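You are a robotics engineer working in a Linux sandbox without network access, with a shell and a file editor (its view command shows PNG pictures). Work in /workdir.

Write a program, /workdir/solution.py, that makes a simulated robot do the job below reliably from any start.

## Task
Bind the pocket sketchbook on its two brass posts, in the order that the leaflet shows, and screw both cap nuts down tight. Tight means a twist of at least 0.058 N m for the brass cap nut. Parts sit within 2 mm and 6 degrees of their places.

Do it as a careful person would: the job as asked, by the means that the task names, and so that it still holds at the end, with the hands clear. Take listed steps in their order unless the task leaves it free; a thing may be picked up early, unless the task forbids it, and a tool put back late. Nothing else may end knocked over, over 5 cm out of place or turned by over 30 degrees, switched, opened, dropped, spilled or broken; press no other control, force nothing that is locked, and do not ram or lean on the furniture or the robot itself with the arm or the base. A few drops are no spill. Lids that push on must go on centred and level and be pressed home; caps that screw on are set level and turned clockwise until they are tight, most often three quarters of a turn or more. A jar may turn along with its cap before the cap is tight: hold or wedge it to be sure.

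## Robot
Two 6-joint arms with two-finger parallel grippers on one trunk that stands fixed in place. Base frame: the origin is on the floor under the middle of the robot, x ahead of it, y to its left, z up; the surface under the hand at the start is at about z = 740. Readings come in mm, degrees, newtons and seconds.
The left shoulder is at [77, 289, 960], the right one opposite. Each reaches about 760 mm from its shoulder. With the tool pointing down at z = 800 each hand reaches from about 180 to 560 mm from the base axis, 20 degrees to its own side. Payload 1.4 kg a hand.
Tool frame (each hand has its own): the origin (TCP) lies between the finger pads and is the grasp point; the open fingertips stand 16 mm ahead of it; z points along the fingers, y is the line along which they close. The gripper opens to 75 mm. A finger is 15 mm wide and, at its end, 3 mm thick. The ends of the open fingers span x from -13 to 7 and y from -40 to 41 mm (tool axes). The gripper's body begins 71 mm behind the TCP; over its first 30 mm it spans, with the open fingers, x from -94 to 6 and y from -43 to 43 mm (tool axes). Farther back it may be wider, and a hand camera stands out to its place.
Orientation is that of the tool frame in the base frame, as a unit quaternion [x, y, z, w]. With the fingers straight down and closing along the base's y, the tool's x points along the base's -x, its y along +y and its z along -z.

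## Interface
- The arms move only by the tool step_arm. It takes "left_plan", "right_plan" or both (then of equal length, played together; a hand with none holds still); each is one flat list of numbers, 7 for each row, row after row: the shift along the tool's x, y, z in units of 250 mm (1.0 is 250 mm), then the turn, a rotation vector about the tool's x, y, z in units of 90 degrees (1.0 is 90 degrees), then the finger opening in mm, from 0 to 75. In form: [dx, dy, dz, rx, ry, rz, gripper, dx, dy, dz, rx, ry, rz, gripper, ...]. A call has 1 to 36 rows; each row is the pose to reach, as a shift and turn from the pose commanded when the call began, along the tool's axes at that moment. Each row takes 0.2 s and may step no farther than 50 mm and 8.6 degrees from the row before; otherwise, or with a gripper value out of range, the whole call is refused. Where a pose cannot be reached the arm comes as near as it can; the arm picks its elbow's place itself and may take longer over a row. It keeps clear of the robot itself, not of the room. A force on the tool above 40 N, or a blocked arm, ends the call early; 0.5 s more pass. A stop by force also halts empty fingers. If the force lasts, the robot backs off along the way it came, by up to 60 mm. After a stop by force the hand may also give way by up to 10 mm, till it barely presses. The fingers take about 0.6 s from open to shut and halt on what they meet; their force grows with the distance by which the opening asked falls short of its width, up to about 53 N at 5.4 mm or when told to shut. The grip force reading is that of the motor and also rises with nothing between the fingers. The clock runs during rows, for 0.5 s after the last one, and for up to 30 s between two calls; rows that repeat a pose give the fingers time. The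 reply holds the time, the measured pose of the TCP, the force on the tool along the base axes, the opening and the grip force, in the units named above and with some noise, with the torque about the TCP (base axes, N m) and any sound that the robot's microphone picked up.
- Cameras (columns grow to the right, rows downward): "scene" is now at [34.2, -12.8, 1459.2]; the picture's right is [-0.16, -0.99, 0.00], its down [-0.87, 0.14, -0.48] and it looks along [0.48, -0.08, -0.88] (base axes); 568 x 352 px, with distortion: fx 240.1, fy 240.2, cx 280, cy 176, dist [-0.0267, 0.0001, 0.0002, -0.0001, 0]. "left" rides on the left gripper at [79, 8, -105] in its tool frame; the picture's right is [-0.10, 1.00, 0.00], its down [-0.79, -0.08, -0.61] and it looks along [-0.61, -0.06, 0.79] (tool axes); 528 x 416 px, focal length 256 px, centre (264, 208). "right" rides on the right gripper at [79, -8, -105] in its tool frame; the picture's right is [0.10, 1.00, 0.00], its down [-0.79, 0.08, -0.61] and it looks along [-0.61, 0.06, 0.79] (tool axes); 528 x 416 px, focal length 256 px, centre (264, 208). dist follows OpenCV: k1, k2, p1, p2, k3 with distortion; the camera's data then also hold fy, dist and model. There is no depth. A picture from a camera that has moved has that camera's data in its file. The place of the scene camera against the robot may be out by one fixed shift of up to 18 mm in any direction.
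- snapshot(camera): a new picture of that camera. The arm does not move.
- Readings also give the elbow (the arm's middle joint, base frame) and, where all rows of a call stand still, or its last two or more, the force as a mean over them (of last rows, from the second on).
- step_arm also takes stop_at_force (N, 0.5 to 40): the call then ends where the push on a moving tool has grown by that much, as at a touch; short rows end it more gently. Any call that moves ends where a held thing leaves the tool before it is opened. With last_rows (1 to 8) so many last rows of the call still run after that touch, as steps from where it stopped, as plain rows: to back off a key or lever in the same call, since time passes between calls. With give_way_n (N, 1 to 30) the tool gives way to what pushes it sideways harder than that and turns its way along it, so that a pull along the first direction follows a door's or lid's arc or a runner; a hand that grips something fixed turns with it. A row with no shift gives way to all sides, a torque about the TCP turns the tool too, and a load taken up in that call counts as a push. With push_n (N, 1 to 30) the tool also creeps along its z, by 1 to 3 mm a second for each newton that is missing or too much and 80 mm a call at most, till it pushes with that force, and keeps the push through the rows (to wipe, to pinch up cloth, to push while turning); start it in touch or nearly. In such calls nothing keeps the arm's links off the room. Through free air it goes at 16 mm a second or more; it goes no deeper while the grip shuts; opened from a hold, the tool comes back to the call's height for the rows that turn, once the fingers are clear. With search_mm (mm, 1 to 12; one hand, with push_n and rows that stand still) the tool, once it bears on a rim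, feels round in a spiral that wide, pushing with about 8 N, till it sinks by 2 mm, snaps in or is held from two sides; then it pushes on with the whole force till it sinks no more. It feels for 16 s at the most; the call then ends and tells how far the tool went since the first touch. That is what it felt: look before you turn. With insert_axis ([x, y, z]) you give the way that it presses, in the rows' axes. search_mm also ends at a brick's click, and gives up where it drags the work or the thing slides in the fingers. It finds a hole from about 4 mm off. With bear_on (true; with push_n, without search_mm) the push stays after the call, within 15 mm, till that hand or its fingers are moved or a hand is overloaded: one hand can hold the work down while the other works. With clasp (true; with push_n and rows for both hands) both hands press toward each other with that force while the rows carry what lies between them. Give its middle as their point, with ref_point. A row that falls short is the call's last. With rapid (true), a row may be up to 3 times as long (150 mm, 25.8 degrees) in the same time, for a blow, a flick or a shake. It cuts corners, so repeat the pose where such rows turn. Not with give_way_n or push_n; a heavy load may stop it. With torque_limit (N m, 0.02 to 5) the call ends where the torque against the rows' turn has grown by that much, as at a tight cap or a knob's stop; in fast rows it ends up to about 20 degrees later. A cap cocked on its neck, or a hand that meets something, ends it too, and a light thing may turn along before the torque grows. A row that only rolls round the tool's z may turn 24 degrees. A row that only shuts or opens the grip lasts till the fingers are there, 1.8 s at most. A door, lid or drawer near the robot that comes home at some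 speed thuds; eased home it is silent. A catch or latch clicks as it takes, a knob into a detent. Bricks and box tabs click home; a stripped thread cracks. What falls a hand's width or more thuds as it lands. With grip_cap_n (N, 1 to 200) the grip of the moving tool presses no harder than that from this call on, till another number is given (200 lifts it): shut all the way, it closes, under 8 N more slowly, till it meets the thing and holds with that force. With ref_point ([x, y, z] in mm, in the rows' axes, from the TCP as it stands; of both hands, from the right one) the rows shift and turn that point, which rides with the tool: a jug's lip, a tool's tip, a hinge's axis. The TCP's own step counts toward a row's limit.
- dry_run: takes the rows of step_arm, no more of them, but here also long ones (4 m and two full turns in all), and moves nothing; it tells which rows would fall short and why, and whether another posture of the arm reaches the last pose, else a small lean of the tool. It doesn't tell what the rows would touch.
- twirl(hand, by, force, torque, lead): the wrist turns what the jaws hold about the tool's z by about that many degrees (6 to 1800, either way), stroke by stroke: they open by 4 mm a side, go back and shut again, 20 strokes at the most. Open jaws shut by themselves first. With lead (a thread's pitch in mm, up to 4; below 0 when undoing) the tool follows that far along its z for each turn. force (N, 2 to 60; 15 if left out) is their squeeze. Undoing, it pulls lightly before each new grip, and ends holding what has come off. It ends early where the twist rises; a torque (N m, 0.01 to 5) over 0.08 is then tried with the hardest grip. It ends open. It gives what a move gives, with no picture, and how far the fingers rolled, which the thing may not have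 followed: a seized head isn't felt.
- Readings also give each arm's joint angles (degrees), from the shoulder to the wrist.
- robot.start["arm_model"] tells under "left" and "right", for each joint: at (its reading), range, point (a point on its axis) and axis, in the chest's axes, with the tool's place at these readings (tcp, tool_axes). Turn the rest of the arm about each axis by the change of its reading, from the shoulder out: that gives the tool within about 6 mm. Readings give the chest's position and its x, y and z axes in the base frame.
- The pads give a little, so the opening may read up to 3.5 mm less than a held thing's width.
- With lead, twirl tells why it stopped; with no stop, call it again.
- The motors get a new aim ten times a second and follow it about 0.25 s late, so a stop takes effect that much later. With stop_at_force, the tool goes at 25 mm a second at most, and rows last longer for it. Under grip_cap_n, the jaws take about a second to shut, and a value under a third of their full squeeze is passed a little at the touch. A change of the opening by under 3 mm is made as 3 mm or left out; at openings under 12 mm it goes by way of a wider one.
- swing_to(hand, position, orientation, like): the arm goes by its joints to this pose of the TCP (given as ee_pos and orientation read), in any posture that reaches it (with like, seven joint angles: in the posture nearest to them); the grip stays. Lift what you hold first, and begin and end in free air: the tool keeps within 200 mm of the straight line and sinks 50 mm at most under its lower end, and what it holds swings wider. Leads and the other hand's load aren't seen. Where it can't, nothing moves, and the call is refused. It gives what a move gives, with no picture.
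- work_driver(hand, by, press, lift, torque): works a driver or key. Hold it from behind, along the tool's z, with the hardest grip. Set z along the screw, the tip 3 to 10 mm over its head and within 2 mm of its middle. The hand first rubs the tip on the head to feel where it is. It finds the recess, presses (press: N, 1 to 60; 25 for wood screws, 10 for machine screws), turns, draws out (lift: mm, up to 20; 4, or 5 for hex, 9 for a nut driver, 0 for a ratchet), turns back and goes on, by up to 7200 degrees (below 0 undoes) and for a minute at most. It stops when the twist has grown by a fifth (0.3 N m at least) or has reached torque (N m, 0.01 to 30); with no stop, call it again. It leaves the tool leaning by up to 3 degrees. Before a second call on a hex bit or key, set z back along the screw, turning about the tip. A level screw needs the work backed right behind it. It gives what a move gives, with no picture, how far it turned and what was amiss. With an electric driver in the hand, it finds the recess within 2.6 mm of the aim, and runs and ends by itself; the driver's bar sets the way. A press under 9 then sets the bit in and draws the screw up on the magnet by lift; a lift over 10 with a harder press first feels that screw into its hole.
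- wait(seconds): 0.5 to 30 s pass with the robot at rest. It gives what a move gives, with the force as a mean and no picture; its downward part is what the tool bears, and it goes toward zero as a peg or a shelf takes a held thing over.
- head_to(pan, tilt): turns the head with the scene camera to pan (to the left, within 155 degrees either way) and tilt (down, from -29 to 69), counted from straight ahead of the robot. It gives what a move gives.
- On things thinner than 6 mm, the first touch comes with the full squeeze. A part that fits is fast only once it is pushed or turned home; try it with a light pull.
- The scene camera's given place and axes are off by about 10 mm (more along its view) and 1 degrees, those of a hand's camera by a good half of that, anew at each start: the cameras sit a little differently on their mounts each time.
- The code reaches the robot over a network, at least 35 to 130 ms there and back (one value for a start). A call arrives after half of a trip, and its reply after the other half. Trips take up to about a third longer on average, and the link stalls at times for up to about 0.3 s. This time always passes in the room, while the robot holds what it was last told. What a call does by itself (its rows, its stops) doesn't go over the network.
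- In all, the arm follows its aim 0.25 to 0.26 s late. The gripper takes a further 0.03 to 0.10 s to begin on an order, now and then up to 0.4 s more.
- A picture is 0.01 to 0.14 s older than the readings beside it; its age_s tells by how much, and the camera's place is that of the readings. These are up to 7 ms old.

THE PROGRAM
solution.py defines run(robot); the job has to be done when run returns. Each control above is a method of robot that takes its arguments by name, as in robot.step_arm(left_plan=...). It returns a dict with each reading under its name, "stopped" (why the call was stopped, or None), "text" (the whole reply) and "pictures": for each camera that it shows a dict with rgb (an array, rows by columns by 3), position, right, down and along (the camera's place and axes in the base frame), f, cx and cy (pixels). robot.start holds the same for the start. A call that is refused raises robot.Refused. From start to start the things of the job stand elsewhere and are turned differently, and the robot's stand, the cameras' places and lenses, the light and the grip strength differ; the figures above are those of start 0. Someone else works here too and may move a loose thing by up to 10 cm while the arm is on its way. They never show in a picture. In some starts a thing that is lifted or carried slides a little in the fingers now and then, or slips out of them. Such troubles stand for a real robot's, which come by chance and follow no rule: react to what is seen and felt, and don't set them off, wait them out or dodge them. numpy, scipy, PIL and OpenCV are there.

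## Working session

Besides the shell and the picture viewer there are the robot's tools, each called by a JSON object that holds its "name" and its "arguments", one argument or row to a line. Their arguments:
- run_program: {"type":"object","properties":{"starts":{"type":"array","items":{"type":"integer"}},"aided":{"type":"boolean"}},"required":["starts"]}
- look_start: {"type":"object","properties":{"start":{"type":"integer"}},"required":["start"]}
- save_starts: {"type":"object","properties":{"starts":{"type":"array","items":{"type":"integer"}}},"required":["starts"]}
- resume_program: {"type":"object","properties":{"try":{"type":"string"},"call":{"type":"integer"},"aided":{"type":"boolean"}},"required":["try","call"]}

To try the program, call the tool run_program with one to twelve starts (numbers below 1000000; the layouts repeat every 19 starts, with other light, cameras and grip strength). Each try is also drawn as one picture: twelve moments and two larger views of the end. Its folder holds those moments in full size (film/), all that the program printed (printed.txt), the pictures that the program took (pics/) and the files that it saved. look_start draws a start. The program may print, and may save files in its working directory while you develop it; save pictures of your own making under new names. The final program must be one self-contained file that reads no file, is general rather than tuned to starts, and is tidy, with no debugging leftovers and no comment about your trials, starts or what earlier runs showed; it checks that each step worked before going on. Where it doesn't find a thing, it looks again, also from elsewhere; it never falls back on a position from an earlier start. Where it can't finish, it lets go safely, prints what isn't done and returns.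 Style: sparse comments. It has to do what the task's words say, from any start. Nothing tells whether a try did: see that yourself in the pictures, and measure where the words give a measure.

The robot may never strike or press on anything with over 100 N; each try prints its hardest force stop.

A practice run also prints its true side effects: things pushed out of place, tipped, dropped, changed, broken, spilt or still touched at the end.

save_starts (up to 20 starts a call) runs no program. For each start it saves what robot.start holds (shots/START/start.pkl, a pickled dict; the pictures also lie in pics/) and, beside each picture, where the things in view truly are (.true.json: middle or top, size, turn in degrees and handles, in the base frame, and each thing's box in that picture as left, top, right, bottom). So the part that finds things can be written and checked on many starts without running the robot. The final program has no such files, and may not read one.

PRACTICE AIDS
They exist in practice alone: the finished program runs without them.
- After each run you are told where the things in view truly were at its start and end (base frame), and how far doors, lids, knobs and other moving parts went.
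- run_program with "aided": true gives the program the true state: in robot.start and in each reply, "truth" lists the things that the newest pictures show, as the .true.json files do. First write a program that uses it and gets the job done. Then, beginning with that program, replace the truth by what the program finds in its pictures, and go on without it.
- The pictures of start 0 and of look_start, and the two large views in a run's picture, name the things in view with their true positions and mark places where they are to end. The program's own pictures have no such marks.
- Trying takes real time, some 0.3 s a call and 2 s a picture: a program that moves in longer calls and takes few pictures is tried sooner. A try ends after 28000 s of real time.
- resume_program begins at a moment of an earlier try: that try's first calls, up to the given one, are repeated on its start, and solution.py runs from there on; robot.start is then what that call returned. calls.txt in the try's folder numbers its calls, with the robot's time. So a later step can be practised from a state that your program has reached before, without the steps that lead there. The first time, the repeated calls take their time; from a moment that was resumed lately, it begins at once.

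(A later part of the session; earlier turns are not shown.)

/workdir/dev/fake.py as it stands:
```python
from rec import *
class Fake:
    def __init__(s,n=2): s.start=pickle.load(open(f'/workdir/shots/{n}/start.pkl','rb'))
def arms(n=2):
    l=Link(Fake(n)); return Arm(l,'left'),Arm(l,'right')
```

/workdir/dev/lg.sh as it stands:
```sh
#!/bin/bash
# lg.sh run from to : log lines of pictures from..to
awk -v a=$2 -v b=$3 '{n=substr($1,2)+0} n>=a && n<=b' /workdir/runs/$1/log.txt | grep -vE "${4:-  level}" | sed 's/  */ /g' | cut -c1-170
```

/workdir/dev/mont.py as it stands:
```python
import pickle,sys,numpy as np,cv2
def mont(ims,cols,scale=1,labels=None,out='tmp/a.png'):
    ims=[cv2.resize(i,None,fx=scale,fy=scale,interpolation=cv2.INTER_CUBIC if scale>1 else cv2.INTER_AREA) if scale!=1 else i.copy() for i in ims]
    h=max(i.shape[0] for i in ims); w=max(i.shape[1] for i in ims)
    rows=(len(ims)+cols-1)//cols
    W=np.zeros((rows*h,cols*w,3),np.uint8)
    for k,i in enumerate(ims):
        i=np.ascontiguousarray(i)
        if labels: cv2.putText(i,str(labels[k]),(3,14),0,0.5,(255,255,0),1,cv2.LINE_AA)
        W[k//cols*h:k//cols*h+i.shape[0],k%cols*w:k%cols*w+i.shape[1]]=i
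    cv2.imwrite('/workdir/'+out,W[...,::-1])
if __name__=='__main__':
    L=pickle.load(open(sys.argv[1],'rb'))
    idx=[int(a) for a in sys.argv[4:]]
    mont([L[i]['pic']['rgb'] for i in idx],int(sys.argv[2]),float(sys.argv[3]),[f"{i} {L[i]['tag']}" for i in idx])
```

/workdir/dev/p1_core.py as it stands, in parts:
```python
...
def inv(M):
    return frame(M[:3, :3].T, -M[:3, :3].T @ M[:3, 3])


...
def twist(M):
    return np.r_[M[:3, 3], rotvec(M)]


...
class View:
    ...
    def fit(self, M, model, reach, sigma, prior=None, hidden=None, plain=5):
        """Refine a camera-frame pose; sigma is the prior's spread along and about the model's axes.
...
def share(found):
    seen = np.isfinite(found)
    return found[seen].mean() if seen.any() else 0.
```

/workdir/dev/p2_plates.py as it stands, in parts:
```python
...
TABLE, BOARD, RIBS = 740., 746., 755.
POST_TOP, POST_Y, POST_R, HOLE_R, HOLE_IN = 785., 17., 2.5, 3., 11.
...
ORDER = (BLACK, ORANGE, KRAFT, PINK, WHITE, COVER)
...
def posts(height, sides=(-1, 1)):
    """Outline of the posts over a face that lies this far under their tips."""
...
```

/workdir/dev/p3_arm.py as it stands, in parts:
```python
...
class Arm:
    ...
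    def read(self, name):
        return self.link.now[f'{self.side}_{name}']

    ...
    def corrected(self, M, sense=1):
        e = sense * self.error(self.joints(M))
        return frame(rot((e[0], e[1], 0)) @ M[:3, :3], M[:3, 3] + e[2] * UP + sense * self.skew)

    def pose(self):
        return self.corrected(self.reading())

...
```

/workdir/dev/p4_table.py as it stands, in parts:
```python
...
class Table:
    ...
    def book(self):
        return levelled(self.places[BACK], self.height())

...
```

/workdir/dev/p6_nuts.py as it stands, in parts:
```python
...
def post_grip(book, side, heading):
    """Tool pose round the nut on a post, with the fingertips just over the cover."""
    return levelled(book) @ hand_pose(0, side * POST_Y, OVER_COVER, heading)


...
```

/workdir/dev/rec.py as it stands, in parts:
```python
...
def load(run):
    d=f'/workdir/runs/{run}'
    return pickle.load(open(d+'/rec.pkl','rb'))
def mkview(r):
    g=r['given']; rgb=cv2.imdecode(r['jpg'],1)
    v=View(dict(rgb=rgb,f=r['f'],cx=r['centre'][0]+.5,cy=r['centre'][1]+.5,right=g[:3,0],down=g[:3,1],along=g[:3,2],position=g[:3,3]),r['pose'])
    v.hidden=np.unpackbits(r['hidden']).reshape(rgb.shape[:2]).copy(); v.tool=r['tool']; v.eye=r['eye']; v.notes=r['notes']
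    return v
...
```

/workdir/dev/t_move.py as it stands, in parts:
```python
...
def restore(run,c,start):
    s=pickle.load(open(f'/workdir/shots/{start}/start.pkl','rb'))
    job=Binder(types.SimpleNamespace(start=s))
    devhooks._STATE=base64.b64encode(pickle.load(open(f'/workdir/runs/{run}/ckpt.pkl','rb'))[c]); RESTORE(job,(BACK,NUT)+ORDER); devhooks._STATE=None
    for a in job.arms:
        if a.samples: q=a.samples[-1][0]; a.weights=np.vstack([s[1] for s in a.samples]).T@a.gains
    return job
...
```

```bash
cd /workdir; dev/lg.sh 034_start5 10 29 'xxxx'; echo; dev/lg.sh 034_start8 160 176 'xxxx'; echo; dev/lg.sh 034_start10 88 93 xxxx
```

```text
p10 c24 see back 1.0 0.88 [ 0.99 0.7 0.87 -0.13 0.33 -0.04]
p10 c24 level left [ 0.35 -0.08] -0.63 had [ 1.56 -0.12 -1.59]
p11 c26 see back 0.98 0.85 [ 1.73 -0.82 0.05 -0.04 0.02 0.24]
p11 c26 level left [0.04 0.02] -0.04 had [ 1.84 -0.16 -2.19]
p11 c26 down [-1.58 -1.39 -1.34 0.44 -0.04 -0.1 ] [0.4, -0.4, 1.8]
p11 c26 width 54.9 28.6
p12 c31 held 0.98 [-0.21 0.19 -0.73 -0.07 -0.08 -0.08]
p14 c39 see back 1.0 0.86 [ 0.11 -1.72 1.02 -0.13 0.03 -0.12]
p14 c39 level left [ 0.14 -0.01] -0.99 had [ 1.69 -0.29 -1.76]
p14 c39 CKPT 39 t 82.8 01:32:43
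p15 c41 see black page block 0.83 0.29 [-12.08 -0.94 -2.27 -2.03 -2.52 0.35]
p15 c41 level right [2.02 2.53] 0.99 had [-0.92 -0.2 -0.63]
p16 c43 see black page block 0.93 0.32 [ 3.79 -0.32 -1.97 0.34 0.09 0.4 ]
p16 c43 level right [-0.34 -0.09] 1.99 had [ 0.38 1.48 -0.2 ]
p16 c43 down [-1.18 -0.78 0.36 0.06 -0.12 -0.01] [0.2, 0.8, 0.5]
p16 c43 width 53.2 28.2
p17 c48 held 0.97 [ 4.71 -1.05 1.18 0.2 1.26 -0.4 ]
p18 c53 book 0.98 1.0 0.96 1 [-3.08 -0.41 3.13 0.69 0.17 0.66]
p18 c53 level right [-0.65 -0.29] -3.04 had [-0.69 -0.15 0.9 ]
p19 c55 book 0.97 0.98 0.95 1 [ 1.27 -1.53 0.35 0.19 0.29 -0.35]
p19 c55 level right [-0.13 -0.32] -0.16 had [-1.15 -0.23 -1.75]
p20 c57 track 0.99 82 [-0.43 0.02 0.09 -0.1 ] E [ 0.74 -0.53 4.17 0.02 -0.02 0.23] [0.0, -0.4, -0.2]
p21 c59 track 0.99 81 [ 0.26 0.21 0.14 -0. ] E [-1.69 -0.25 4. -0.17 0.24 0.15] [-0.1, -0.6, -0.2]
p22 c61 track 0.99 83 [-0.05 -0.02 0.02 0.03] E [-0.03 0.33 5.48 -0.04 0.09 0.09] [-1.6, 0.2, -0.7]
p23 c63 track 0.97 75 [ 0.02 0.39 -0.08 0.04] E [-0.21 -0.64 -6.25 -0.01 0. -0.16] [-1.0, -0.1, 0.1]
p23 c63 sway black page block -13.0 [-1.17 -1.05 -1.19] [-1.5, -1.2, -1.4]
p23 c63 release 4.43 -33.57 [-1.84 -1.97 -1.7 ] [-1.0, -1.1, 1.0]
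p24 c68 see black page block 0.97 0.78 [-4.57 9.7 1.15 0.43 0.09 -3.77]
p24 c68 CKPT 68 t 133.7 01:33:40
p25 c72 see black page block 0.9 0.4 [-1.69 1.18 -0.35 -1.96 -1.21 -0.91]
p26 c74 see black page block 0.81 0.13 [-0.08 0.66 0.82 4.45 0.99 0.02]
p26 c74 down [-1.47 1.13 0.1 0.08 -0.12 -0.27] [-1.3, -0.4, 0.8]
p26 c74 width 53.5 28.0
p27 c79 held 0.94 [ 5.92 1.79 -1.89 -3.11 0.22 -0.53]
p28 c81 book 0.15 0.11 0.21 5 [10.93 7.38 23.45 0.2 -0.06 -5.68]
p28 c81 book 0.12 0.08 0.18 5 [12.43 6.74 16.38 0.08 -0.89 5.19]
p28 c81 TROUBLE the book is not where it was
p28 c81 find_book < lower < thread < stack_next < next_step < work

p160 c478 book 0.97 1.0 0.91 1 [-1.11 0.73 0.49 0.13 0.08 0.12]
p160 c478 level left [-0.08 0.13] -0.53 had [ 2.78 6.34 -5.59]
p160 c478 post in tool [ 0.27 -0.13 8. ] [392.51 31.5 ] -90.25
p161 c480 book 0.97 1.0 0.92 1 [-1.02 0.33 -0.79 0.25 0.06 0.18]
p161 c480 level left [-0.05 0.25] 0.71 had [ 2.76 6.35 -5.97]
p161 c480 post in tool [0.27 1.41 9.41] [392.82 32.52] -90.07
p161 c480 twist [0.05] -0.83 16.4 [-2.2, 2.0, 0.7] [ 0.82 -2.07 -0.68]
p161 c480 turns 1 140.0 [392.82 32.52 778. ] -90.07 [([412.0, 48.0, 788.0], 40.0, 0), ([378.0, 48.0, 788.0], 149.0, 0)]
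p162 c483 book 0.97 1.0 0.91 1 [ 0.58 0.69 0.34 0.27 0.12 -0.16]
p162 c483 level left [-0.12 0.27] -0.43 had [ 2.78 6.41 -5.53]
p162 c483 post in tool [ 1.21 -0.08 8.4 ] [393.48 31.92] -90.22
p163 c485 book 0.93 0.99 0.8 1 [ 0.99 -1.34 -0.54 0.21 0.14 -0.17]
p163 c485 level left [-0.14 0.22] 0.46 had [ 2.76 6.49 -6.14]
p163 c485 post in tool [1.2 4.22 9.85] [392.13 30.92] -90.39
p164 c487 book 0.94 0.99 0.84 1 [ 0.34 0.07 0.17 0.09 -0.06 -0.08]
p164 c487 level left [0.06 0.09] -0.2 had [ 2.73 6.49 -5.71]
p164 c487 post in tool [0.75 2.16 8.12] [392.22 30.62] -90.48
p165 c489 book 0.96 1.0 0.87 1 [-0.27 -0.2 0.04 0.11 0.05 -0. ]
p165 c489 level left [-0.05 0.11] -0.08 had [ 2.84 6.41 -5.62]
p165 c489 post in tool [ 0.65 -1.48 8.71] [392.03 30.9 ] -90.48
p166 c491 book 0.97 1.0 0.91 1 [-0.5 0.52 -0.51 0.17 0.03 0.09]
p166 c491 level left [-0.03 0.17] 0.46 had [ 2.83 6.37 -5.8 ]
p166 c491 post in tool [0.09 0.24 9.08] [392.55 31.4 ] -90.39
p166 c491 twist [0.07] -0.44 16.4 [-2.9, 1.6, 1.6] [ 1.24 -1.48 -0.71]
p166 c491 turns 1 210.0 [392.55 31.4 778. ] -90.39 [([412.0, 48.0, 788.0], -30.0, 0), ([378.0, 49.0, 788.0], 149.0, 0)]
p167 c497 book 0.94 0.94 0.93 1 [ 1.69 -0.34 -3.5 1.94 0.33 0.06]
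p167 c497 level left [-0.31 1.94] 3.96 had [ 3.54 5.59 -2.03]
p168 c499 book 0.98 1.0 0.94 1 [-3.38 1.9 -2.01 1.04 -0.1 -0.02]
p168 c499 level left [0.1 1.04] 2.3 had [ 3.15 6.06 -6.2 ]
p169 c501 book 0.94 1.0 0.79 1 [-0.13 0.75 -1.12 0.06 0.04 -0.06]
p169 c501 level left [-0.04 0.06] 1.13 had [ 3.15 6.31 -5.59]
p169 c501 post in tool [-0.03 1.55 31.15] [393.12 33.09] -90.36
p170 c503 book 0.94 0.97 0.85 1 [ 0.27 0.32 -0.23 0.02 0.1 0.07]
p170 c503 level left [-0.1 0.02] 0.23 had [ 3.09 6.27 -4.84]
p170 c503 post in tool [2.07 0.53 9.3 ] [393.44 32.8 ] -90.29
p170 c503 twist [0.06] -0.55 17.1 [-5.7, 4.1, 2.2] [ 1.86 -1.81 -0.16]
p170 c503 turns -1 140.0 [393.44 32.8 778. ] -90.29 [([412.0, 48.0, 788.0], -30.0, 0), ([378.0, 49.0, 788.0], 80.0, 0)]
p171 c506 book 0.95 1.0 0.84 1 [ 0.22 -0.55 0.58 -0.37 0.08 0.19]
p171 c506 level left [-0.08 -0.37] -0.68 had [ 3.06 6.26 -4.89]
p171 c506 post in tool [0.58 1.03 8.12] [392.96 32.58] -90.1
p172 c508 book 0.95 1.0 0.83 1 [ 0.98 -0.99 0.31 -0.31 0.08 -0.21]
p172 c508 level left [-0.08 -0.31] -0.4 had [ 3.05 6.01 -5.44]
p172 c508 post in tool [1.05 0.35 7.91] [392. 31.59] -90.32
p173 c510 book 0.98 0.99 0.95 1 [ 0.5 -0.73 0.04 -0.31 0.11 -0.05]
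p173 c510 level left [-0.11 -0.31] -0.13 had [ 3.04 5.89 -5.5 ]
p173 c510 post in tool [ 1.18 -0.44 7.72] [391.3 31.09] -90.36
p174 c512 book 0.99 1.0 0.97 1 [ 0.2 0.02 0.25 -0.34 0.07 -0.04]
p174 c512 level left [-0.07 -0.34] -0.35 had [ 3.03 5.81 -5.45]
p174 c512 post in tool [ 0.95 -0.44 7.51] [391.34 30.89] -90.4
p175 c514 book 0.98 1.0 0.95 1 [ 0.04 0.17 0.2 -0.22 0.04 0.09]
p175 c514 level left [-0.05 -0.22] -0.26 had [ 3.04 5.75 -5.51]
p175 c514 post in tool [ 0.71 -0.4 7.46] [391.5 30.86] -90.31
p175 c514 TROUBLE the fingers do not get round the nut
p175 c514 straddle < screw_down < tighten < next_step < work

p88 c252 track 0.94 36 [-0.21 -0.32 -0.04 -0.01] E [ 0.02 0.42 -6.5 0.21 -0.02 -0.18] [-0.1, -0.6, 1.0]
p88 c252 release 6.57 -1.43 [-0.03 0.28 -5.07] [-0.1, -0.6, 1.0]
p89 c255 see painted cover 0.97 0.46 [ 0.61 1.06 -0.15 0.53 -0.31 -0.19]
p89 c255 seat painted cover 0 -0.15 [ 0.57 -0.22 0. ]
p89 c255 rub 4 [2.6 0.24 1.1 ] [-1.6, 1.3, 2.9]
p90 c263 see painted cover 0.97 0.39 [ 0.02 -0.1 -0.34 -0.19 -0.06 0.05]
p90 c263 seat painted cover 1 -0.49 [ 0.39 -0.3 0. ]
p90 c263 CKPT 263 t 485.2 01:39:28
p91 c266 sight 0.92 3.85 [222.41 266.47 746.25] 8.34 1
p92 c270 sight 1.03 2.85 [220.35 268.9 744.9 ] 3.46 1
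p92 c270 HALT row 10 (row 10: the arm would meet the robot's body; short by 1.0 mm and 4.0 degrees) [75.1 75.1] [75.1 75.1]
p92 c270 HALT row 2 (row 2: the arm would meet the robot's body; short by 1.0 mm and 5.0 degrees) [75.1 75.1] [75.1 75.1]
p92 c270 HALT row 2 (row 2: the arm would meet the robot's body; short by 1.0 mm and 6.0 degrees) [75.1 75.1] [75.1 75.1]
p92 c270 TROUBLE the left arm does not reach its goal
p92 c270 go < travel < inspect < cap_next < next_step < work
```

```bash
cd /workdir; for s in 0 1 3 4 5 6 7 8 9 10 12; do echo == $s; grep -E " (sway|release|seat|rub) " runs/034_start$s/log.txt | sed 's/  */ /g; s/ page block//; s/ divider//; s/painted //' | awk '{printf "%s|", substr($0, index($0,$3))} END {print ""}' | sed 's/|sway/\n  sway/g' | cut -c1-330; done | head -100
```

```text
== 0
sway black -13.0 [ 0.23 -1.31 0.92] [-1.5, -2.2, 0.4]|release 0.78 -37.22 [-0.95 0.46 0.51] [0.4, -1.0, 0.3]|seat black 0 0.31 [ 0.2 -0.01 0. ]
  sway orange -13.0 [ 0.66 -0.29 1.89] [-0.7, -0.5, 0.4]|release 4.33 -25.67 [-0.52 -0.29 0.24] [-0.1, 0.0, 0.5]|seat orange 0 0.89 [-0.59 -0.26 -0. ]
  sway kraft -13.0 [-0.24 0.89 -1.35] [-1.5, 0.3, -0.1]|release 4.23 -22.77 [-0.67 1. -1.4 ] [-2.4, 1.0, -0.2]|seat kraft 0 0.16 [ 0.78 0.57 -0. ]
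  sway pink -13.0 [1.07 0.27 4.35] [-2.3, -1.4, 0.1]
  sway pink -13.0 [1.17 0.67 0.36] [-2.4, -1.0, -0.3]|release 2.51 -16.49 [0.47 1.56 0.19] [0.4, 0.6, 0.1]|seat pink 0 0.91 [ 0.08 -0.05 0. ]
  sway white -13.0 [ 0.69 -0.02 -0.46] [1.0, 1.1, -1.4]|release -0.06 -16.0 [-0.32 1.18 0.25] [-0.3, -0.2, -0.2]|seat white 0 0.03 [ 0.26 0.2 -0. ]|release 4.47 -3.53 [-0.84 0.25 -2.3 ] [0.6, 0.4, 1.3]|seat cover 0 -0.44 [ 0.58 0.49 -0. ]|rub 4 [ 0.88 -1.35 0.75] [-0.4, 1.0, 3.8]|seat cover 1 -0.27 [ 0.66 0.51 -0. ]|
== 1
sway black -13.0 [ 1.4 -0.48 4.17] [-2.8, -1.6, 2.1]
  sway black -13.0 [ 0.3 -1.48 -1.88] [-0.7, -1.8, 0.1]|release 3.49 -34.51 [-0.38 -0.21 -1.76] [-0.1, 1.1, 0.3]|seat black 0 0.63 [ 0.09 0.04 -0. ]
  sway orange -13.0 [ 1.15 -0.24 4.33] [-2.3, 2.6, 2.0]
  sway orange -13.0 [ 1.15 0.26 -0.03] [-0.8, 1.0, 1.2]|release 3.02 -26.98 [-1.04 -0.25 -0.57] [0.4, -0.2, 0.7]|seat orange 0 1.7 [-0.34 0.12 0. ]
  sway kraft -13.0 [1.25 1.18 0.69] [0.0, 0.3, -0.2]|release 2.02 -24.98 [-0.62 0.64 0.38] [0.2, -1.0, 1.1]|seat kraft 0 0.46 [-0.7 0.49 0. ]
  sway pink -13.0 [ 0.86 -0.76 4.12] [1.7, 1.9, 4.1]
  sway pink -13.0 [ 1.26 -0.66 3.83] [-2.2, -1.6, 3.0]
  sway pink -13.0 [ 1.56 -0.96 3.42] [-5.6, -3.4, 1.6]
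  sway pink -13.0 [ 1.76 -0.96 -1.77] [-3.9, -3.7, 1.1]|release 1.46 -17.54 [ 0.36 -0.17 -1.21] [-0.2, 0.4, 1.0]|seat pink 0 1.3 [-0.39 -0.1 -0. ]
  sway white -13.0 [-0.01 -1.07 1.35] [-1.6, -0.9, -0.1]|release -0.81 -16.0 [-1.41 0.22 0.78] [1.6, 1.7, -0.8]|seat white 0 0.83 [-0.04 -0.05 -0. ]|release 3.4 -4.6 [ 0. -1.37 0.6 ] [0.4, -0.3, 0.6]|seat cover 0 -0.15 [-0.48 0.56 0. ]|rub 4 [ 2.85 -0.32 1. ] [-1.0, 0.8, 2.3]|seat cover 1 -0.23 [-0.49 0.6 0. ]|
== 3
sway black -13.0 [ 0.01 -0.15 -1.85] [-2.8, -1.8, 0.0]|release 6.47 -31.53 [-0.68 0.24 0.82] [-0.1, -0.5, 2.0]|seat black 0 0.36 [ 0.11 -0.24 0. ]
  sway orange -13.0 [1.16 0.04 2.11] [-0.2, -1.0, 0.4]
  sway orange -13.0 [0.86 0.34 1.72] [-0.2, -0.2, 1.0]|release 2.63 -27.37 [-0.46 -0.04 -0.28] [-1.6, 1.2, 0.1]|seat orange 0 0.96 [-0.19 -1.12 -0. ]
  sway kraft -13.0 [0.54 0.35 1.12] [0.3, -0.6, -0.8]|release 3.72 -23.28 [-0.11 -0.66 0.79] [0.1, -0.1, 0.6]|seat kraft 0 0.0 [-0.96 -1.06 -0.01]
  sway pink -12.87 [-0.61 -0.86 -2.47] [-2.0, -1.7, 0.4]|release 6.13 -12.87 [-1.41 0.34 -1.99] [1.8, 1.4, 0.5]|seat pink 0 1.27 [ 0.72 -0.07 0. ]
  sway white -13.0 [0.55 0.23 4.23] [1.0, -0.3, 2.7]
  sway white -13.0 [ 0.35 -0.27 4.13] [0.8, 0.1, 1.8]
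  sway white -13.0 [0.85 0.33 4.23] [1.2, -0.3, 1.9]
  sway white -13.0 [ 0.65 0.43 -0.36] [-0.8, 1.1, -0.3]|release -0.08 -16.0 [-0.75 -0.68 -0.66] [-0.6, 0.4, 0.7]|seat white 0 0.17 [-1.07 -0.7 -0. ]|release 2.62 -5.38 [-0.15 -0.84 1.12] [0.1, -0.1, 1.1]|seat cover 0 -0.09 [-0.71 -0.56 -0. ]|rub 4 [ 0.99 -1.02 -0.28] [-0.5, 0.4, 1.8]|seat cover 1 -0.29 [-0.7 -0.54 -0. ]|
== 4
sway black -13.0 [-0.53 -1.1 -1.37] [-1.3, -1.1, 0.1]|release 2.76 -35.24 [-1.6 -0.61 -1.25] [-0.5, -0.5, 0.9]|seat black 0 1.22 [ 0.14 0.05 -0. ]
  sway orange -13.0 [1.43 0.15 4.14] [-4.6, 3.9, 3.1]
  sway orange -13.0 [ 0.33 -0.35 1.57] [-1.3, 0.6, 0.0]|release 3.38 -26.62 [ 0.87 0.32 -0.87] [0.5, -0.8, -0.5]|seat orange 0 0.47 [-0.03 -0.25 -0. ]
  sway kraft -13.0 [ 0.21 -0.13 -0.55] [-0.2, 0.2, 0.0]|release 6.04 -20.96 [ 0.24 0.86 -1.85] [0.7, -0.2, -0.4]|seat kraft 0 0.08 [-0.1 0.6 -0. ]
  sway pink -13.0 [ 0.53 -0.05 3.93] [-1.8, -2.2, 1.9]
  sway pink -13.0 [-0.07 -1.35 -1.14] [-5.6, -4.0, -0.7]|release 4.7 -14.3 [-0.87 0.55 -0.94] [-0.9, -1.3, 0.2]|seat pink 0 1.41 [-0.35 -0.03 0. ]
  sway white -13.0 [-0.58 -0.9 -1.64] [-5.0, -3.9, 0.7]|release -0.34 -16.0 [-1.18 0.4 -1.35] [-1.4, -1.8, 0.9]|seat white 0 0.37 [ 0.16 0.12 -0. ]|release 4.31 -3.69 [-0.83 -0.91 -1.32] [-0.7, 1.0, 0.4]|seat cover 0 -0.68 [-0.06 0.41 -0. ]|rub 4 [ 2.55 -1.55 0.73] [-2.8, 1.6, 2.8]|seat cover 1 -0.89 [-0.1 0.51 0. ]|
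== 5
sway black -13.0 [-1.17 -1.05 -1.19] [-1.5, -1.2, -1.4]|release 4.43 -33.57 [-1.84 -1.97 -1.7 ] [-1.0, -1.1, 1.0]
  sway black -13.0 [0.9 0.76 0.43] [-1.5, 0.9, -0.4]|release -0.03 -38.0 [ 0.35 -0.88 0.1 ] [-0.1, 0.9, -0.6]|seat black 0 -3.38 [ 0.35 0.06 -0. ]
  sway orange -13.0 [1.05 0.53 4.15] [-5.4, 4.3, 2.6]
  sway orange -13.0 [0.75 0.33 4.34] [-2.1, 2.3, 0.9]
  sway orange -13.0 [0.85 0.03 1.89] [0.4, 0.0, 0.6]|release 4.92 -25.08 [-1.22 0.15 0.05] [-0.8, 0.7, 0.8]|seat orange 0 0.39 [ 0.09 -0.2 0. ]
  sway kraft -13.0 [0.78 0.31 1.05] [-0.8, 0.4, -1.5]|release 3.34 -23.66 [0.11 0.57 0.24] [0.0, -0.8, 0.4]|seat kraft 0 0.13 [-0.41 -0.43 -0. ]
  sway pink -12.17 [ 0.15 -0.01 -0.87] [-0.2, -1.1, -0.1]|release 6.83 -12.17 [-0.15 1.59 1.74] [-1.4, -1.4, -0.5]|seat pink 0 1.67 [ 0.27 -0.2 0. ]
  sway white -13.0 [0.66 0.66 4.32] [-0.2, -0.1, 2.0]
  sway white -13.0 [0.66 0.56 4.05] [-3.4, 3.4, 2.6]
  sway white -13.0 [0.76 0.16 4.22] [0.6, -1.4, 3.9]
  sway white -13.0 [0.56 0.16 4.03] [0.2, -0.9, 2.4]|release -0.6 -16.0 [0.57 0.17 7.03] [0.2, -0.9, 2.4]|seat white 0 10.91 [-0.1 3.1 -0.01]|rub 4 [-1.04 1.93 -6.57] [-0.9, 0.3, -0.4]|seat white 1 0.32 [ 0.25 -0.13 0. ]|release 3.39 -4.61 [-0.5 -1.32 -1.21] [1.0, 0.6, 0.2]|seat cover 0 2.38 [-0.07 1. -0. ]|rub 4 [ 1.71 -0.87 -1
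== 6
sway black -13.0 [ 0.59 -1.02 -1.37] [-2.0, -2.2, -0.8]|release 0.56 -37.44 [-0.39 -0.43 -1.5 ] [-0.3, 1.1, 0.2]|seat black 0 0.39 [ 0.04 -0.01 0. ]
  sway orange -13.0 [2.07 0.1 4.4 ] [-0.6, 0.2, 3.3]
  sway orange -13.0 [3.27 0.2 0.17] [-1.2, 0.6, 0.4]|release 5.02 -24.98 [ 1.11 -0.58 -1.67] [0.2, 0.2, 0.4]|seat orange 0 1.19 [-0.08 -0.41 -0. ]
  sway kraft -13.0 [ 1.58 1.54 -2.5 ] [-2.3, 1.2, 0.3]|release 3.75 -23.25 [-0.11 -0.67 -1.85] [0.3, -0.5, 1.5]|seat kraft 0 0.65 [-0.44 -0.6 -0. ]
  sway pink -13.0 [ 2.29 -0.59 0.54] [-3.2, -0.8, 0.5]|release 0.15 -18.85 [ 0.68 0.62 -0.69] [-0.7, -0.2, 1.9]|seat pink 0 0.91 [ 0.03 0.21 -0. ]
  sway white -13.0 [-0.58 -0.17 -0.56] [-1.9, -1.5, -0.2]|release -0.18 -16.0 [-0.88 0.54 -0.65] [0.3, -1.1, 0.9]|seat white 0 0.15 [ 0.52 0.33 -0. ]|release 7.21 -0.79 [ 0.05 -0.05 -4.13] [0.6, -0.3, 0.1]|seat cover 0 -0.14 [-0.5 -0.45 -0. ]|rub 4 [ 4.65 -0.76 0.14] [-0.6, 1.1, 2.0]|seat cover 1 -0.18 [-0.58 -0.34 -0. ]|
== 7
sway black -13.0 [ 0.08 -0.54 -2.45] [-2.2, -2.6, -0.1]|release 6.89 -31.11 [ 0.2 -0.64 -0.69] [0.1, 0.4, 1.5]|seat black 0 0.15 [ 0.24 0.17 -0. ]
  sway orange -13.0 [2.42 0.27 1.64] [-2.0, 2.2, 0.0]|release 1.33 -28.67 [ 0.38 -0.17 -0.48] [-1.8, 1.7, 1.8]|seat orange 0 -0.48 [ 0.49 0.63 -0. ]
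  sway kraft -13.0 [1.21 1.4 1.05] [-1.0, 2.0, 0.1]|release 1.1 -25.9 [-0.02 0.1 0.23] [-0.2, -0.4, -0.3]|seat kraft 0 0.07 [-0.64 0.77 0. ]
  sway pink -13.0 [-0.25 0.45 5.35] [-1.5, -2.6, 2.2]
  sway pink -13.0 [-0.15 -0.65 -1.5 ] [3.0, 1.8, -0.5]|release 5.52 -13.48 [ 0.25 0.15 -0.54] [-1.1, -1.0, -0.5]|seat pink 0 1.83 [-0.11 0.17 0. ]
  sway white -13.0 [1.12 0.18 4.17] [-2.1, 1.7, 1.0]
  sway white -13.0 [1.32 0.58 0.58] [-1.6, 1.5, -1.1]|release -0.41 -16.0 [-0.19 -0.82 1. ] [-0.2, -0.9, 0.2]|seat white 0 -0.15 [-0.33 0.56 0. ]|release 1.81 -6.19 [-0.89 -0.65 -0.11] [-0.4, 0.1, 0.9]|seat cover 0 -0.48 [-0.12 0.59 -0. ]|rub 4 [ 2.24 -1.78 0.79] [-1.4, 0.9, 1.6]|seat cover 1 -0.87 [-0.03 0.6 -0. ]|
== 8
sway black -13.0 [ 0.44 -0.01 -2.35] [-1.6, -1.8, -0.4]|release 7.67 -30.33 [-0.16 0.37 -1.53] [-0.1, -0.3, 0.1]|seat black 0 1.26 [0.25 0.02 0. ]
  sway orange -13.0 [ 1.97 0.18 -1.58] [-1.2, 1.6, 0.2]|release 2.38 -27.62 [ 0.79 -0.77 -2.14] [0.6, -0.6, -0.4]|seat orange 0 1.04 [ 0.12 -0.29 0. ]
  sway kraft -13.0 [ 0.05 1.24 -2.66] [-0.5, 0.3, -0.7]|release 4.91 -22.09 [-0.64 0.67 -2.57] [-0.4, 0.4, 1.1]|seat kraft 0 0.09 [ 0.3 -0.04 0. ]
  sway pink -11.96 [ 0.84 -0.33 3.73] [-1.8, -2.1, 2.8]
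  sway pink -11.96 [0.34 0.17 3.53] [-4.2, -5.3, 1.0]
  sway pink -11.96 [ 1.04 -0.63 -2.47] [-2.5, -1.7, 0.4]|release 7.04 -11.96 [ 0.24 0.17 -1.9 ] [1.6, 1.1, -0.3]|seat pink 0 1.64 [-0.27 -0.25 -0. ]
  sway white -13.0 [ 0.71 -0.95 4.05] [-5.9, -5.0, 2.6]
  sway white -13.0 [ 1.01 -1.15 3.78] [-6.2, -6.1, 2.5]
  sway white -13.0 [ 0.61 -0.85 3.76] [-0.2, 0.8, 3.0]
  sway white -13.0 [ 0.41 -1.55 -1.5 ] [-0.9, -2.2, -0.1]|release -0.54 -16.0 [ 0.11 -0.35 0.58] [-0.6, -1.2, 1.0]|seat white 0 1.45 [ 0.33 -0.23 0. ]|release 4.32 -3.68 [-0.19 -0.77 -3.5 ] [-0.3, 0.4, 0.6]|seat cover 0 -0.36 [ 0.36 -0.02 0. ]|rub 4 [ 5.18 -1.45 -0.25] [-2.6, 1.7, 1.9]|seat cover 1 -0.59 [0.42 0.06 0. ]|
== 9
sway black -13.0 [-0.09 1.18 4.52] [-0.2, -1.5, 1.3]
  sway black -13.0 [-0.79 -0.52 -2.17] [-5.3, -4.4, 0.0]|release 2.14 -35.86 [ 0.7 -0.43 -1.56] [0.2, 0.3, -0.6]|seat black 0 0.58 [ 0.15 0.28 -0. ]
  sway orange -13.0 [-0.19 -0.94 4.76] [0.3, -0.4, 2.5]
  sway orange -13.0 [-0.09 -1.44 4.42] [2.1, -0.9, 3.2]
  sway orange -13.0 [ 0.81 -1.04 4.91] [4.4, -4.4, 2.3]
  sway orange -13.0 [ 0.01 -1.34 4.43] [0.5, -0.6, 2.7]|release 5.93 -24.07 [-0.04 -1.34 15.5 ] [0.5, -0.6, 2.7]|seat orange 0 0.46 [-0.16 0.82 0. ]
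  sway kraft -13.0 [ 0.04 -0.14 0.47] [-1.9, 0.4, 0.3]|release 5.09 -21.91 [-1.25 -0.49 -0.83] [0.1, 0.5, -0.5]|seat kraft 0 0.13 [ 0.46 0.32 -0. ]
  sway pink -13.0 [ 1.18 -0.68 -0.98] [-2.0, -1.0, 0.7]|release 5.01 -13.99 [0.88 0.32 0.9 ] [-0.3, -0.1, 0.6]|seat pink 0 0.32 [ 0.78 -1.2 0.01]
  sway white -13.0 [ 0.18 -0.43 0.08] [-1.5, 1.5, -1.3]|release -0.5 -16.0 [ 0.37 -0.02 0.51] [-0.6, -0.6, -0.3]|seat white 0 0.49 [ 0.61 0.46 -0. ]|release 4.41 -3.59 [-1.02 -0.45 -0.52] [0.3, -0.6, 0.7]|seat cover 0 -0.16 [ 0.55 0.23 -0. ]|rub 4 [ 2.25 -1.42 0.87] [-0.3, 0.0, 1.7]|seat cover 1 -0.27 [ 0.5 0.25 -0. ]|
== 10
sway black -13.0 [-0.86 -1.38 -1.76] [-1.8, -2.0, 0.2]|release 4.65 -33.35 [-2.98 -0.49 -2.31] [-3.5, -3.8, 0.6]|seat black 0 -0.13 [ 0.07 0.08 -0. ]
  sway orange -13.0 [ 0.9 1.06 -1.24] [-1.6, 1.3, 0.6]|release 5.8 -24.2 [ 0.25 -0.29 -0.05] [1.0, 0.2, 0.2]|seat orange 0 1.04 [ 0.32 -0.81 0. ]
  sway kraft -13.0 [ 1.17 0.73 -0.86] [0.2, -0.3, 0.5]|release 5.05 -21.95 [-0.73 0.95 -1.49] [-0.8, 0.6, 0.5]|seat kraft 0 0.28 [ 0.38 -0.72 0. ]
  sway pink -13.0 [ 0.67 -0.5 4.94] [-2.0, -1.2, 2.8]
  sway pink -13.0 [ 0.67 -0.7 5.1 ] [-2.7, -1.9, 2.4]
  sway pink -13.0 [ 0.87 -0.7 4.76] [-2.3, -1.6, 0.8]
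  sway pink -13.0 [ 0.77 -0.7 4.59] [-3.3, -3.6, 1.8]|release 4.9 -14.1 [ 0.78 -0.7 5.69] [-3.3, -3.6, 1.8]|seat pink 0 1.25 [-0.08 0.02 0. ]
  sway white -13.0 [0.37 0.49 3.9 ] [-1.9, -1.1, 2.9]
  sway white -13.0 [-0.03 -0.71 -0.13] [-1.3, 0.2, -0.5]|release -0.25 -16.0 [-0.03 0.69 -1.16] [-1.5, -2.1, -0.3]|seat white 0 0.19 [ 0.11 -0.08 0. ]|release 6.57 -1.43 [-0.03 0.28 -5.07] [-0.1, -0.6, 1.0]|seat cover 0 -0.15 [ 0.57 -0.22 0. ]|rub 4 [2.6 0.24 1.1 ] [-1.6, 1.3, 2.9]|seat cover 1 -0.49 [ 0.39 -0.3 0. ]|
== 12
sway black -13.0 [ 3.21 -0.59 1.72] [-2.4, -1.8, 0.1]|release 7.04 -30.96 [3.83 0.4 2.49] [0.2, -0.4, 0.4]|seat black 0 -2.14 [ 0.03 -1.32 -0. ]
  sway orange -13.0 [2.11 0.06 4.77] [1.1, -1.7, 2.7]
  sway orange -13.0 [ 1.01 0.36 -0.3 ] [-0.8, 1.1, -0.5]|release 2.46 -27.54 [ 1.1 -0.5 -0.26] [-1.1, -0.3, 0.4]|seat orange 0 0.06 [-0.88 0.42 0. ]
  sway kraft -13.0 [ 0.24 1.01 -0.59] [-1.1, 1.1, -0.5]|release 3.04 -23.96 [-0.79 -0.48 0.78] [-0.9, 0.4, 1.5]|seat kraft 0 -0.28 [ 0.01 0.33 -0. ]
  sway pink -13.0 [ 1.06 -0.64 4.1 ] [-6.3, -4.7, 2.3]
```

```bash
cd /workdir; cat dev/t_move.py; cat dev/t_book.py | head -50; cat dev/rec.py
```

```text
from fake import *
import time,types,base64
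def restore(run,c,start):
    s=pickle.load(open(f'/workdir/shots/{start}/start.pkl','rb'))
    job=Binder(types.SimpleNamespace(start=s))
    devhooks._STATE=base64.b64encode(pickle.load(open(f'/workdir/runs/{run}/ckpt.pkl','rb'))[c]); RESTORE(job,(BACK,NUT)+ORDER); devhooks._STATE=None
    for a in job.arms:
        if a.samples: q=a.samples[-1][0]; a.weights=np.vstack([s[1] for s in a.samples]).T@a.gains
    return job
if __name__=='__main__':
    job=restore('033_start12',229,12); rng=np.random.default_rng(0)
    for a in job.arms:
        P=[]
        t=time.time();n=0
        while len(P)<60:
            M=hand_pose(rng.uniform(200,620),rng.uniform(-480,480),rng.choice([828,828,900,940]),rng.uniform(-180,180),rng.uniform(-30,30)); n+=1
            if a.room(M)>0: P.append(M)
        print('room ms',(time.time()-t)/n*1e3)
        worst=[]
        for A,B in zip(P,P[1:]):
            a.reading=lambda: a.corrected(A,-1); out=[]; a.step=lambda rows,**k: out.extend(rows)
            a.move(B); R=[a.aim]+out
            d=np.array([twist(inv(x)@y) for x,y in zip(R,R[1:])])
            low=min(apply(M,HAND)[0,0] for M in R), min(apply(M,HAND)[2,0] for M in R), min(apply(M,HAND)[3,0] for M in R)
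            worst.append((norm(d[:,:3]).max(),norm(d[:,3:]).max(),min(M[2,3] for M in R)-min(R[0][2,3],R[-1][2,3]),len(R),*low,max(a.joints(M)[3] for M in R)))
        W=np.array(worst); print(W.max(0),W.min(0),W.mean(0))
from t_move import *
a=arms()[0]
print([round(a.room(hand_pose(x,y,z,yaw,lean)),1) for x,y,z,yaw,lean in STATIONS+MORE_STATIONS])
ims=[];idx=[]
rng=np.random.default_rng(1)
for n in (3,7,9):
    run=f'033_start{n}'; R=load(run); log=open(f'/workdir/runs/{run}/log.txt').read().split('\n')
    l=next(l for l in log if ' clamp ' in l); p=int(l.split()[0][1:]); c=int(l.split()[1][1:])
    CK=pickle.load(open(f'/workdir/runs/{run}/ckpt.pkl','rb')); ck=max(k for k in CK if k<c)
    job=restore(run,ck,n); t=job.table
    for i in (p-2,p-1,p,p+1):
        v=mkview(R[i]); v.n=0; devhooks._P[0]=str(i); arm=job.arms[R[i]['side']=='right']; arm.level_by=lambda *a:None
        job.other(arm).holding_down=i>p
        W0=t.places[BACK]
        for k in range(4):
            devhooks._REC[:]=[dict(notes=[])]
            t.places[BACK]=W0@flat(*rng.normal(0,7,2),0,rng.normal(0,3)) if k<3 else W0
            try: W=job.find_book(arm,v,v.hidden,24,1.5); print('     ->',W[:3,3],yaw_of(W))
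            except Trouble as e: print(e)
        ims.append(draw(v,[(k['M'],k['rows'],k.get('found')) for t_,k in devhooks._REC[0]['notes'][-1:]],(120,0,420,280),1.3,.8)); idx.append(i)
mont(ims,4,1,idx)
import sys; sys.path.insert(0,'/workdir/dev')
import devhooks,pickle,glob,importlib,os
for _f in sorted(glob.glob('/workdir/dev/p[0-9]_*.py')): globals().update({k:v for k,v in vars(importlib.import_module(os.path.basename(_f)[:-3])).items() if not k.startswith('__')})
from mont import mont
def load(run):
    d=f'/workdir/runs/{run}'
    return pickle.load(open(d+'/rec.pkl','rb'))
def mkview(r):
    g=r['given']; rgb=cv2.imdecode(r['jpg'],1)
    v=View(dict(rgb=rgb,f=r['f'],cx=r['centre'][0]+.5,cy=r['centre'][1]+.5,right=g[:3,0],down=g[:3,1],along=g[:3,2],position=g[:3,3]),r['pose'])
    v.hidden=np.unpackbits(r['hidden']).reshape(rgb.shape[:2]).copy(); v.tool=r['tool']; v.eye=r['eye']; v.notes=r['notes']
    return v
def draw(v,items=(),box=None,z=1,gamma=1,mask=False):
    x0,y0,x1,y1=box or (0,0,528,416)
    im=((v.rgb/255)**gamma*255).astype(np.uint8)
    if mask: im[cv2.morphologyEx(v.hidden,cv2.MORPH_GRADIENT,np.ones((2,2),np.uint8))>0]=(0,0,255)
    im=cv2.resize(im[y0:y1,x0:x1],None,fx=z,fy=z,interpolation=cv2.INTER_CUBIC)
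    for it in items:
        M,model=it[:2]; found=it[2] if len(it)>2 else None
        rows=model(M) if callable(model) else model
        uv=v.pixels(apply(M,rows[:,:3]))
        for i,u in enumerate(uv):
            c=(255,0,255) if found is None else (0,255,0) if found[i]==1 else (255,0,0) if found[i]==0 else None
            if c: cv2.circle(im,tuple((((u-[x0,y0]+.5)*z-.5)*4).round().astype(int).tolist()),3 if z>2 else 2,c,-1,cv2.LINE_AA,2)
    return im
if __name__=='__main__':
    R=load(sys.argv[1]); cols=int(sys.argv[2]); z=float(sys.argv[3]); a=sys.argv[4:]
    box=None
    if ',' in a[0]: box=[int(k) for k in a[0].split(',')]; a=a[1:]
    idx=[j for k in a for j in (range(int(k.split('-')[0]),int(k.split('-')[1])+1) if '-' in k else [int(k)])]
    ims=[]
    for i in idx:
        v=mkview(R[i]); ims.append(draw(v,[(k['M'],k['rows'],k.get('found')) for t,k in v.notes if 'rows' in k],box,z,.8))
    mont(ims,cols,1,idx)
```

```bash
cd /workdir/dev; cat > /tmp/t1.py <<'E'
import sys; sys.path.insert(0,'/workdir/dev')
from t_move import *
CK=pickle.load(open('/workdir/runs/034_start8/ckpt.pkl','rb')); print(sorted(CK))
job=restore('034_start8',max(CK),8); a=job.arms[0]
for h in (150,115,80):
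    G=post_grip(job.table.book(),-1,h)
    print(a.skew, twist(inv(G)@a.corrected(a.corrected(G,-1))))
# posts evidence
for n in (0,5,6,13,9,12):
    run=f'034_start{n}'; R=load(run); log=open(f'/workdir/runs/{run}/log.txt').read().split('\n')
    out=[]
    for l in log:
        w=l.split()
        if len(w)>3 and w[2]=='see' and w[3]!='back':
            i=int(w[0][1:]); v=mkview(R[i]); M=[k['M'] for t,k in v.notes if t=='see'][0]
            plate=next(p for p in ORDER if p.name.startswith(w[3]))
            h=POST_TOP-TABLE-4-sum(p.thick for p in ORDER[:ORDER.index(plate)+1])
            f=view_found=v.fit(M,posts(h),3,(.5,.5,1.5,1,1,.5),plain=3)[1]
            W=v.pose@M
            out.append('%d %s %s%.2f'%(i,w[3][:3],'*' if abs(W[1,3])<100 and abs(W[0,3]-350)<40 else ' ',share(f)))
    print(n,' | '.join(out))
E
python3 /tmp/t1.py
```

```text
[43, 68, 99, 129, 180, 217, 235, 269, 311, 370, 431, 455, 538, 588, 635, 683, 729]
[0. 0. 0.] [ 0.    0.    3.19  0.39 -0.33  0.02]
[0. 0. 0.] [ 0.    0.    3.01 -0.18 -0.18  0.01]
[0. 0. 0.] [ 0.    0.    3.23 -0.14 -0.32  0.02]
0 15 bla  0.44 | 16 bla  0.36 | 23 bla *0.95 | 24 ora  0.19 | 25 ora  0.14 | 31 ora *0.96 | 32 kra  0.26 | 33 kra  0.22 | 40 kra *0.96 | 41 pin  0.18 | 42 pin  0.10 | 51 pin *0.90 | 52 whi  0.71 | 53 whi  0.62 | 56 whi  0.68 | 57 whi  0.24 | 58 whi  0.12 | 68 whi *0.97 | 69 pai  0.85 | 70 pai  0.77 | 81 pai *1.00 | 82 pai *1.00
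5 15 bla  0.24 | 16 bla  0.14 | 24 bla *0.83 | 25 bla *0.59 | 26 bla *0.46 | 48 bla *0.90 | 49 bla *0.91 | 71 bla *0.71 | 72 bla *0.96 | 95 bla  0.91 | 96 bla  0.91 | 102 bla  0.90 | 106 ora  0.20 | 107 ora  0.19 | 114 ora *0.96 | 115 kra  0.15 | 116 kra  0.19 | 123 kra *0.93 | 124 pin  0.22 | 125 pin  0.00 | 145 pin *0.96 | 146 whi  0.53 | 147 whi  0.68 | 150 whi  0.53 | 151 whi  0.29 | 152 whi  0.18 | 159 whi *0.62 | 160 whi *1.00 | 161 pai  0.92 | 162 pai  0.58 | 170 pai *0.85 | 171 pai *0.92
6 20 bla  0.18 | 21 bla  0.33 | 31 bla  0.19 | 32 bla  0.29 | 39 bla *0.99 | 40 ora  0.37 | 41 ora  0.26 | 48 ora *0.97 | 49 kra  0.26 | 50 kra  0.31 | 58 kra *0.94 | 59 pin  0.14 | 60 pin  0.16 | 70 pin  0.30 | 71 pin  0.16 | 92 pin *0.94 | 93 whi  0.15 | 94 whi  0.59 | 95 whi  0.65 | 98 whi  0.62 | 99 whi  0.29 | 100 whi  0.24 | 107 whi *0.94 | 108 pai  0.81 | 109 pai  0.58 | 116 pai *0.92 | 117 pai *1.00
13 25 bla  0.36 | 26 bla  0.41 | 34 bla *0.95 | 35 bla *0.63 | 36 bla *0.51 | 58 bla *0.74 | 59 bla *0.83 | 81 bla *0.86 | 82 bla *0.86 | 104 bla *0.81 | 105 bla *0.91 | 127 bla *0.87 | 128 bla *0.88 | 150 bla *0.79 | 151 bla *0.79 | 173 bla *0.54 | 174 bla *0.87 | 196 bla *0.78 | 197 bla *0.86
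9 15 bla  0.17 | 16 bla  0.24 | 24 bla *0.92 | 25 ora  0.27 | 26 ora  0.14 | 37 ora *0.99 | 38 kra  0.15 | 39 kra  0.24 | 47 kra *0.98 | 48 pin  0.20 | 49 pin  0.10 | 70 pin *0.30 | 71 whi  0.56 | 72 whi  0.59 | 75 whi  0.62 | 76 whi  0.15 | 77 whi  0.12 | 85 whi *0.94 | 86 pai  0.96 | 87 pai  0.62 | 96 pai *1.00 | 97 pai *1.00
12 20 bla  0.37 | 21 bla  0.37 | 28 bla *0.38 | 29 ora  0.17 | 30 ora  0.20 | 37 ora *0.97 | 38 kra  0.46 | 39 kra  0.20 | 46 kra *0.93 | 47 pin  0.16 | 48 pin  0.14 | 57 pin  0.24 | 58 pin  0.16 | 67 pin *0.94 | 68 whi  0.62 | 69 whi  0.62 | 70 whi  0.53 | 73 whi  0.18 | 74 whi  0.18 | 75 whi  0.12 | 87 whi *0.97 | 88 pai  0.69 | 89 pai  0.54 | 96 pai *1.00 | 97 pai *0.96
```

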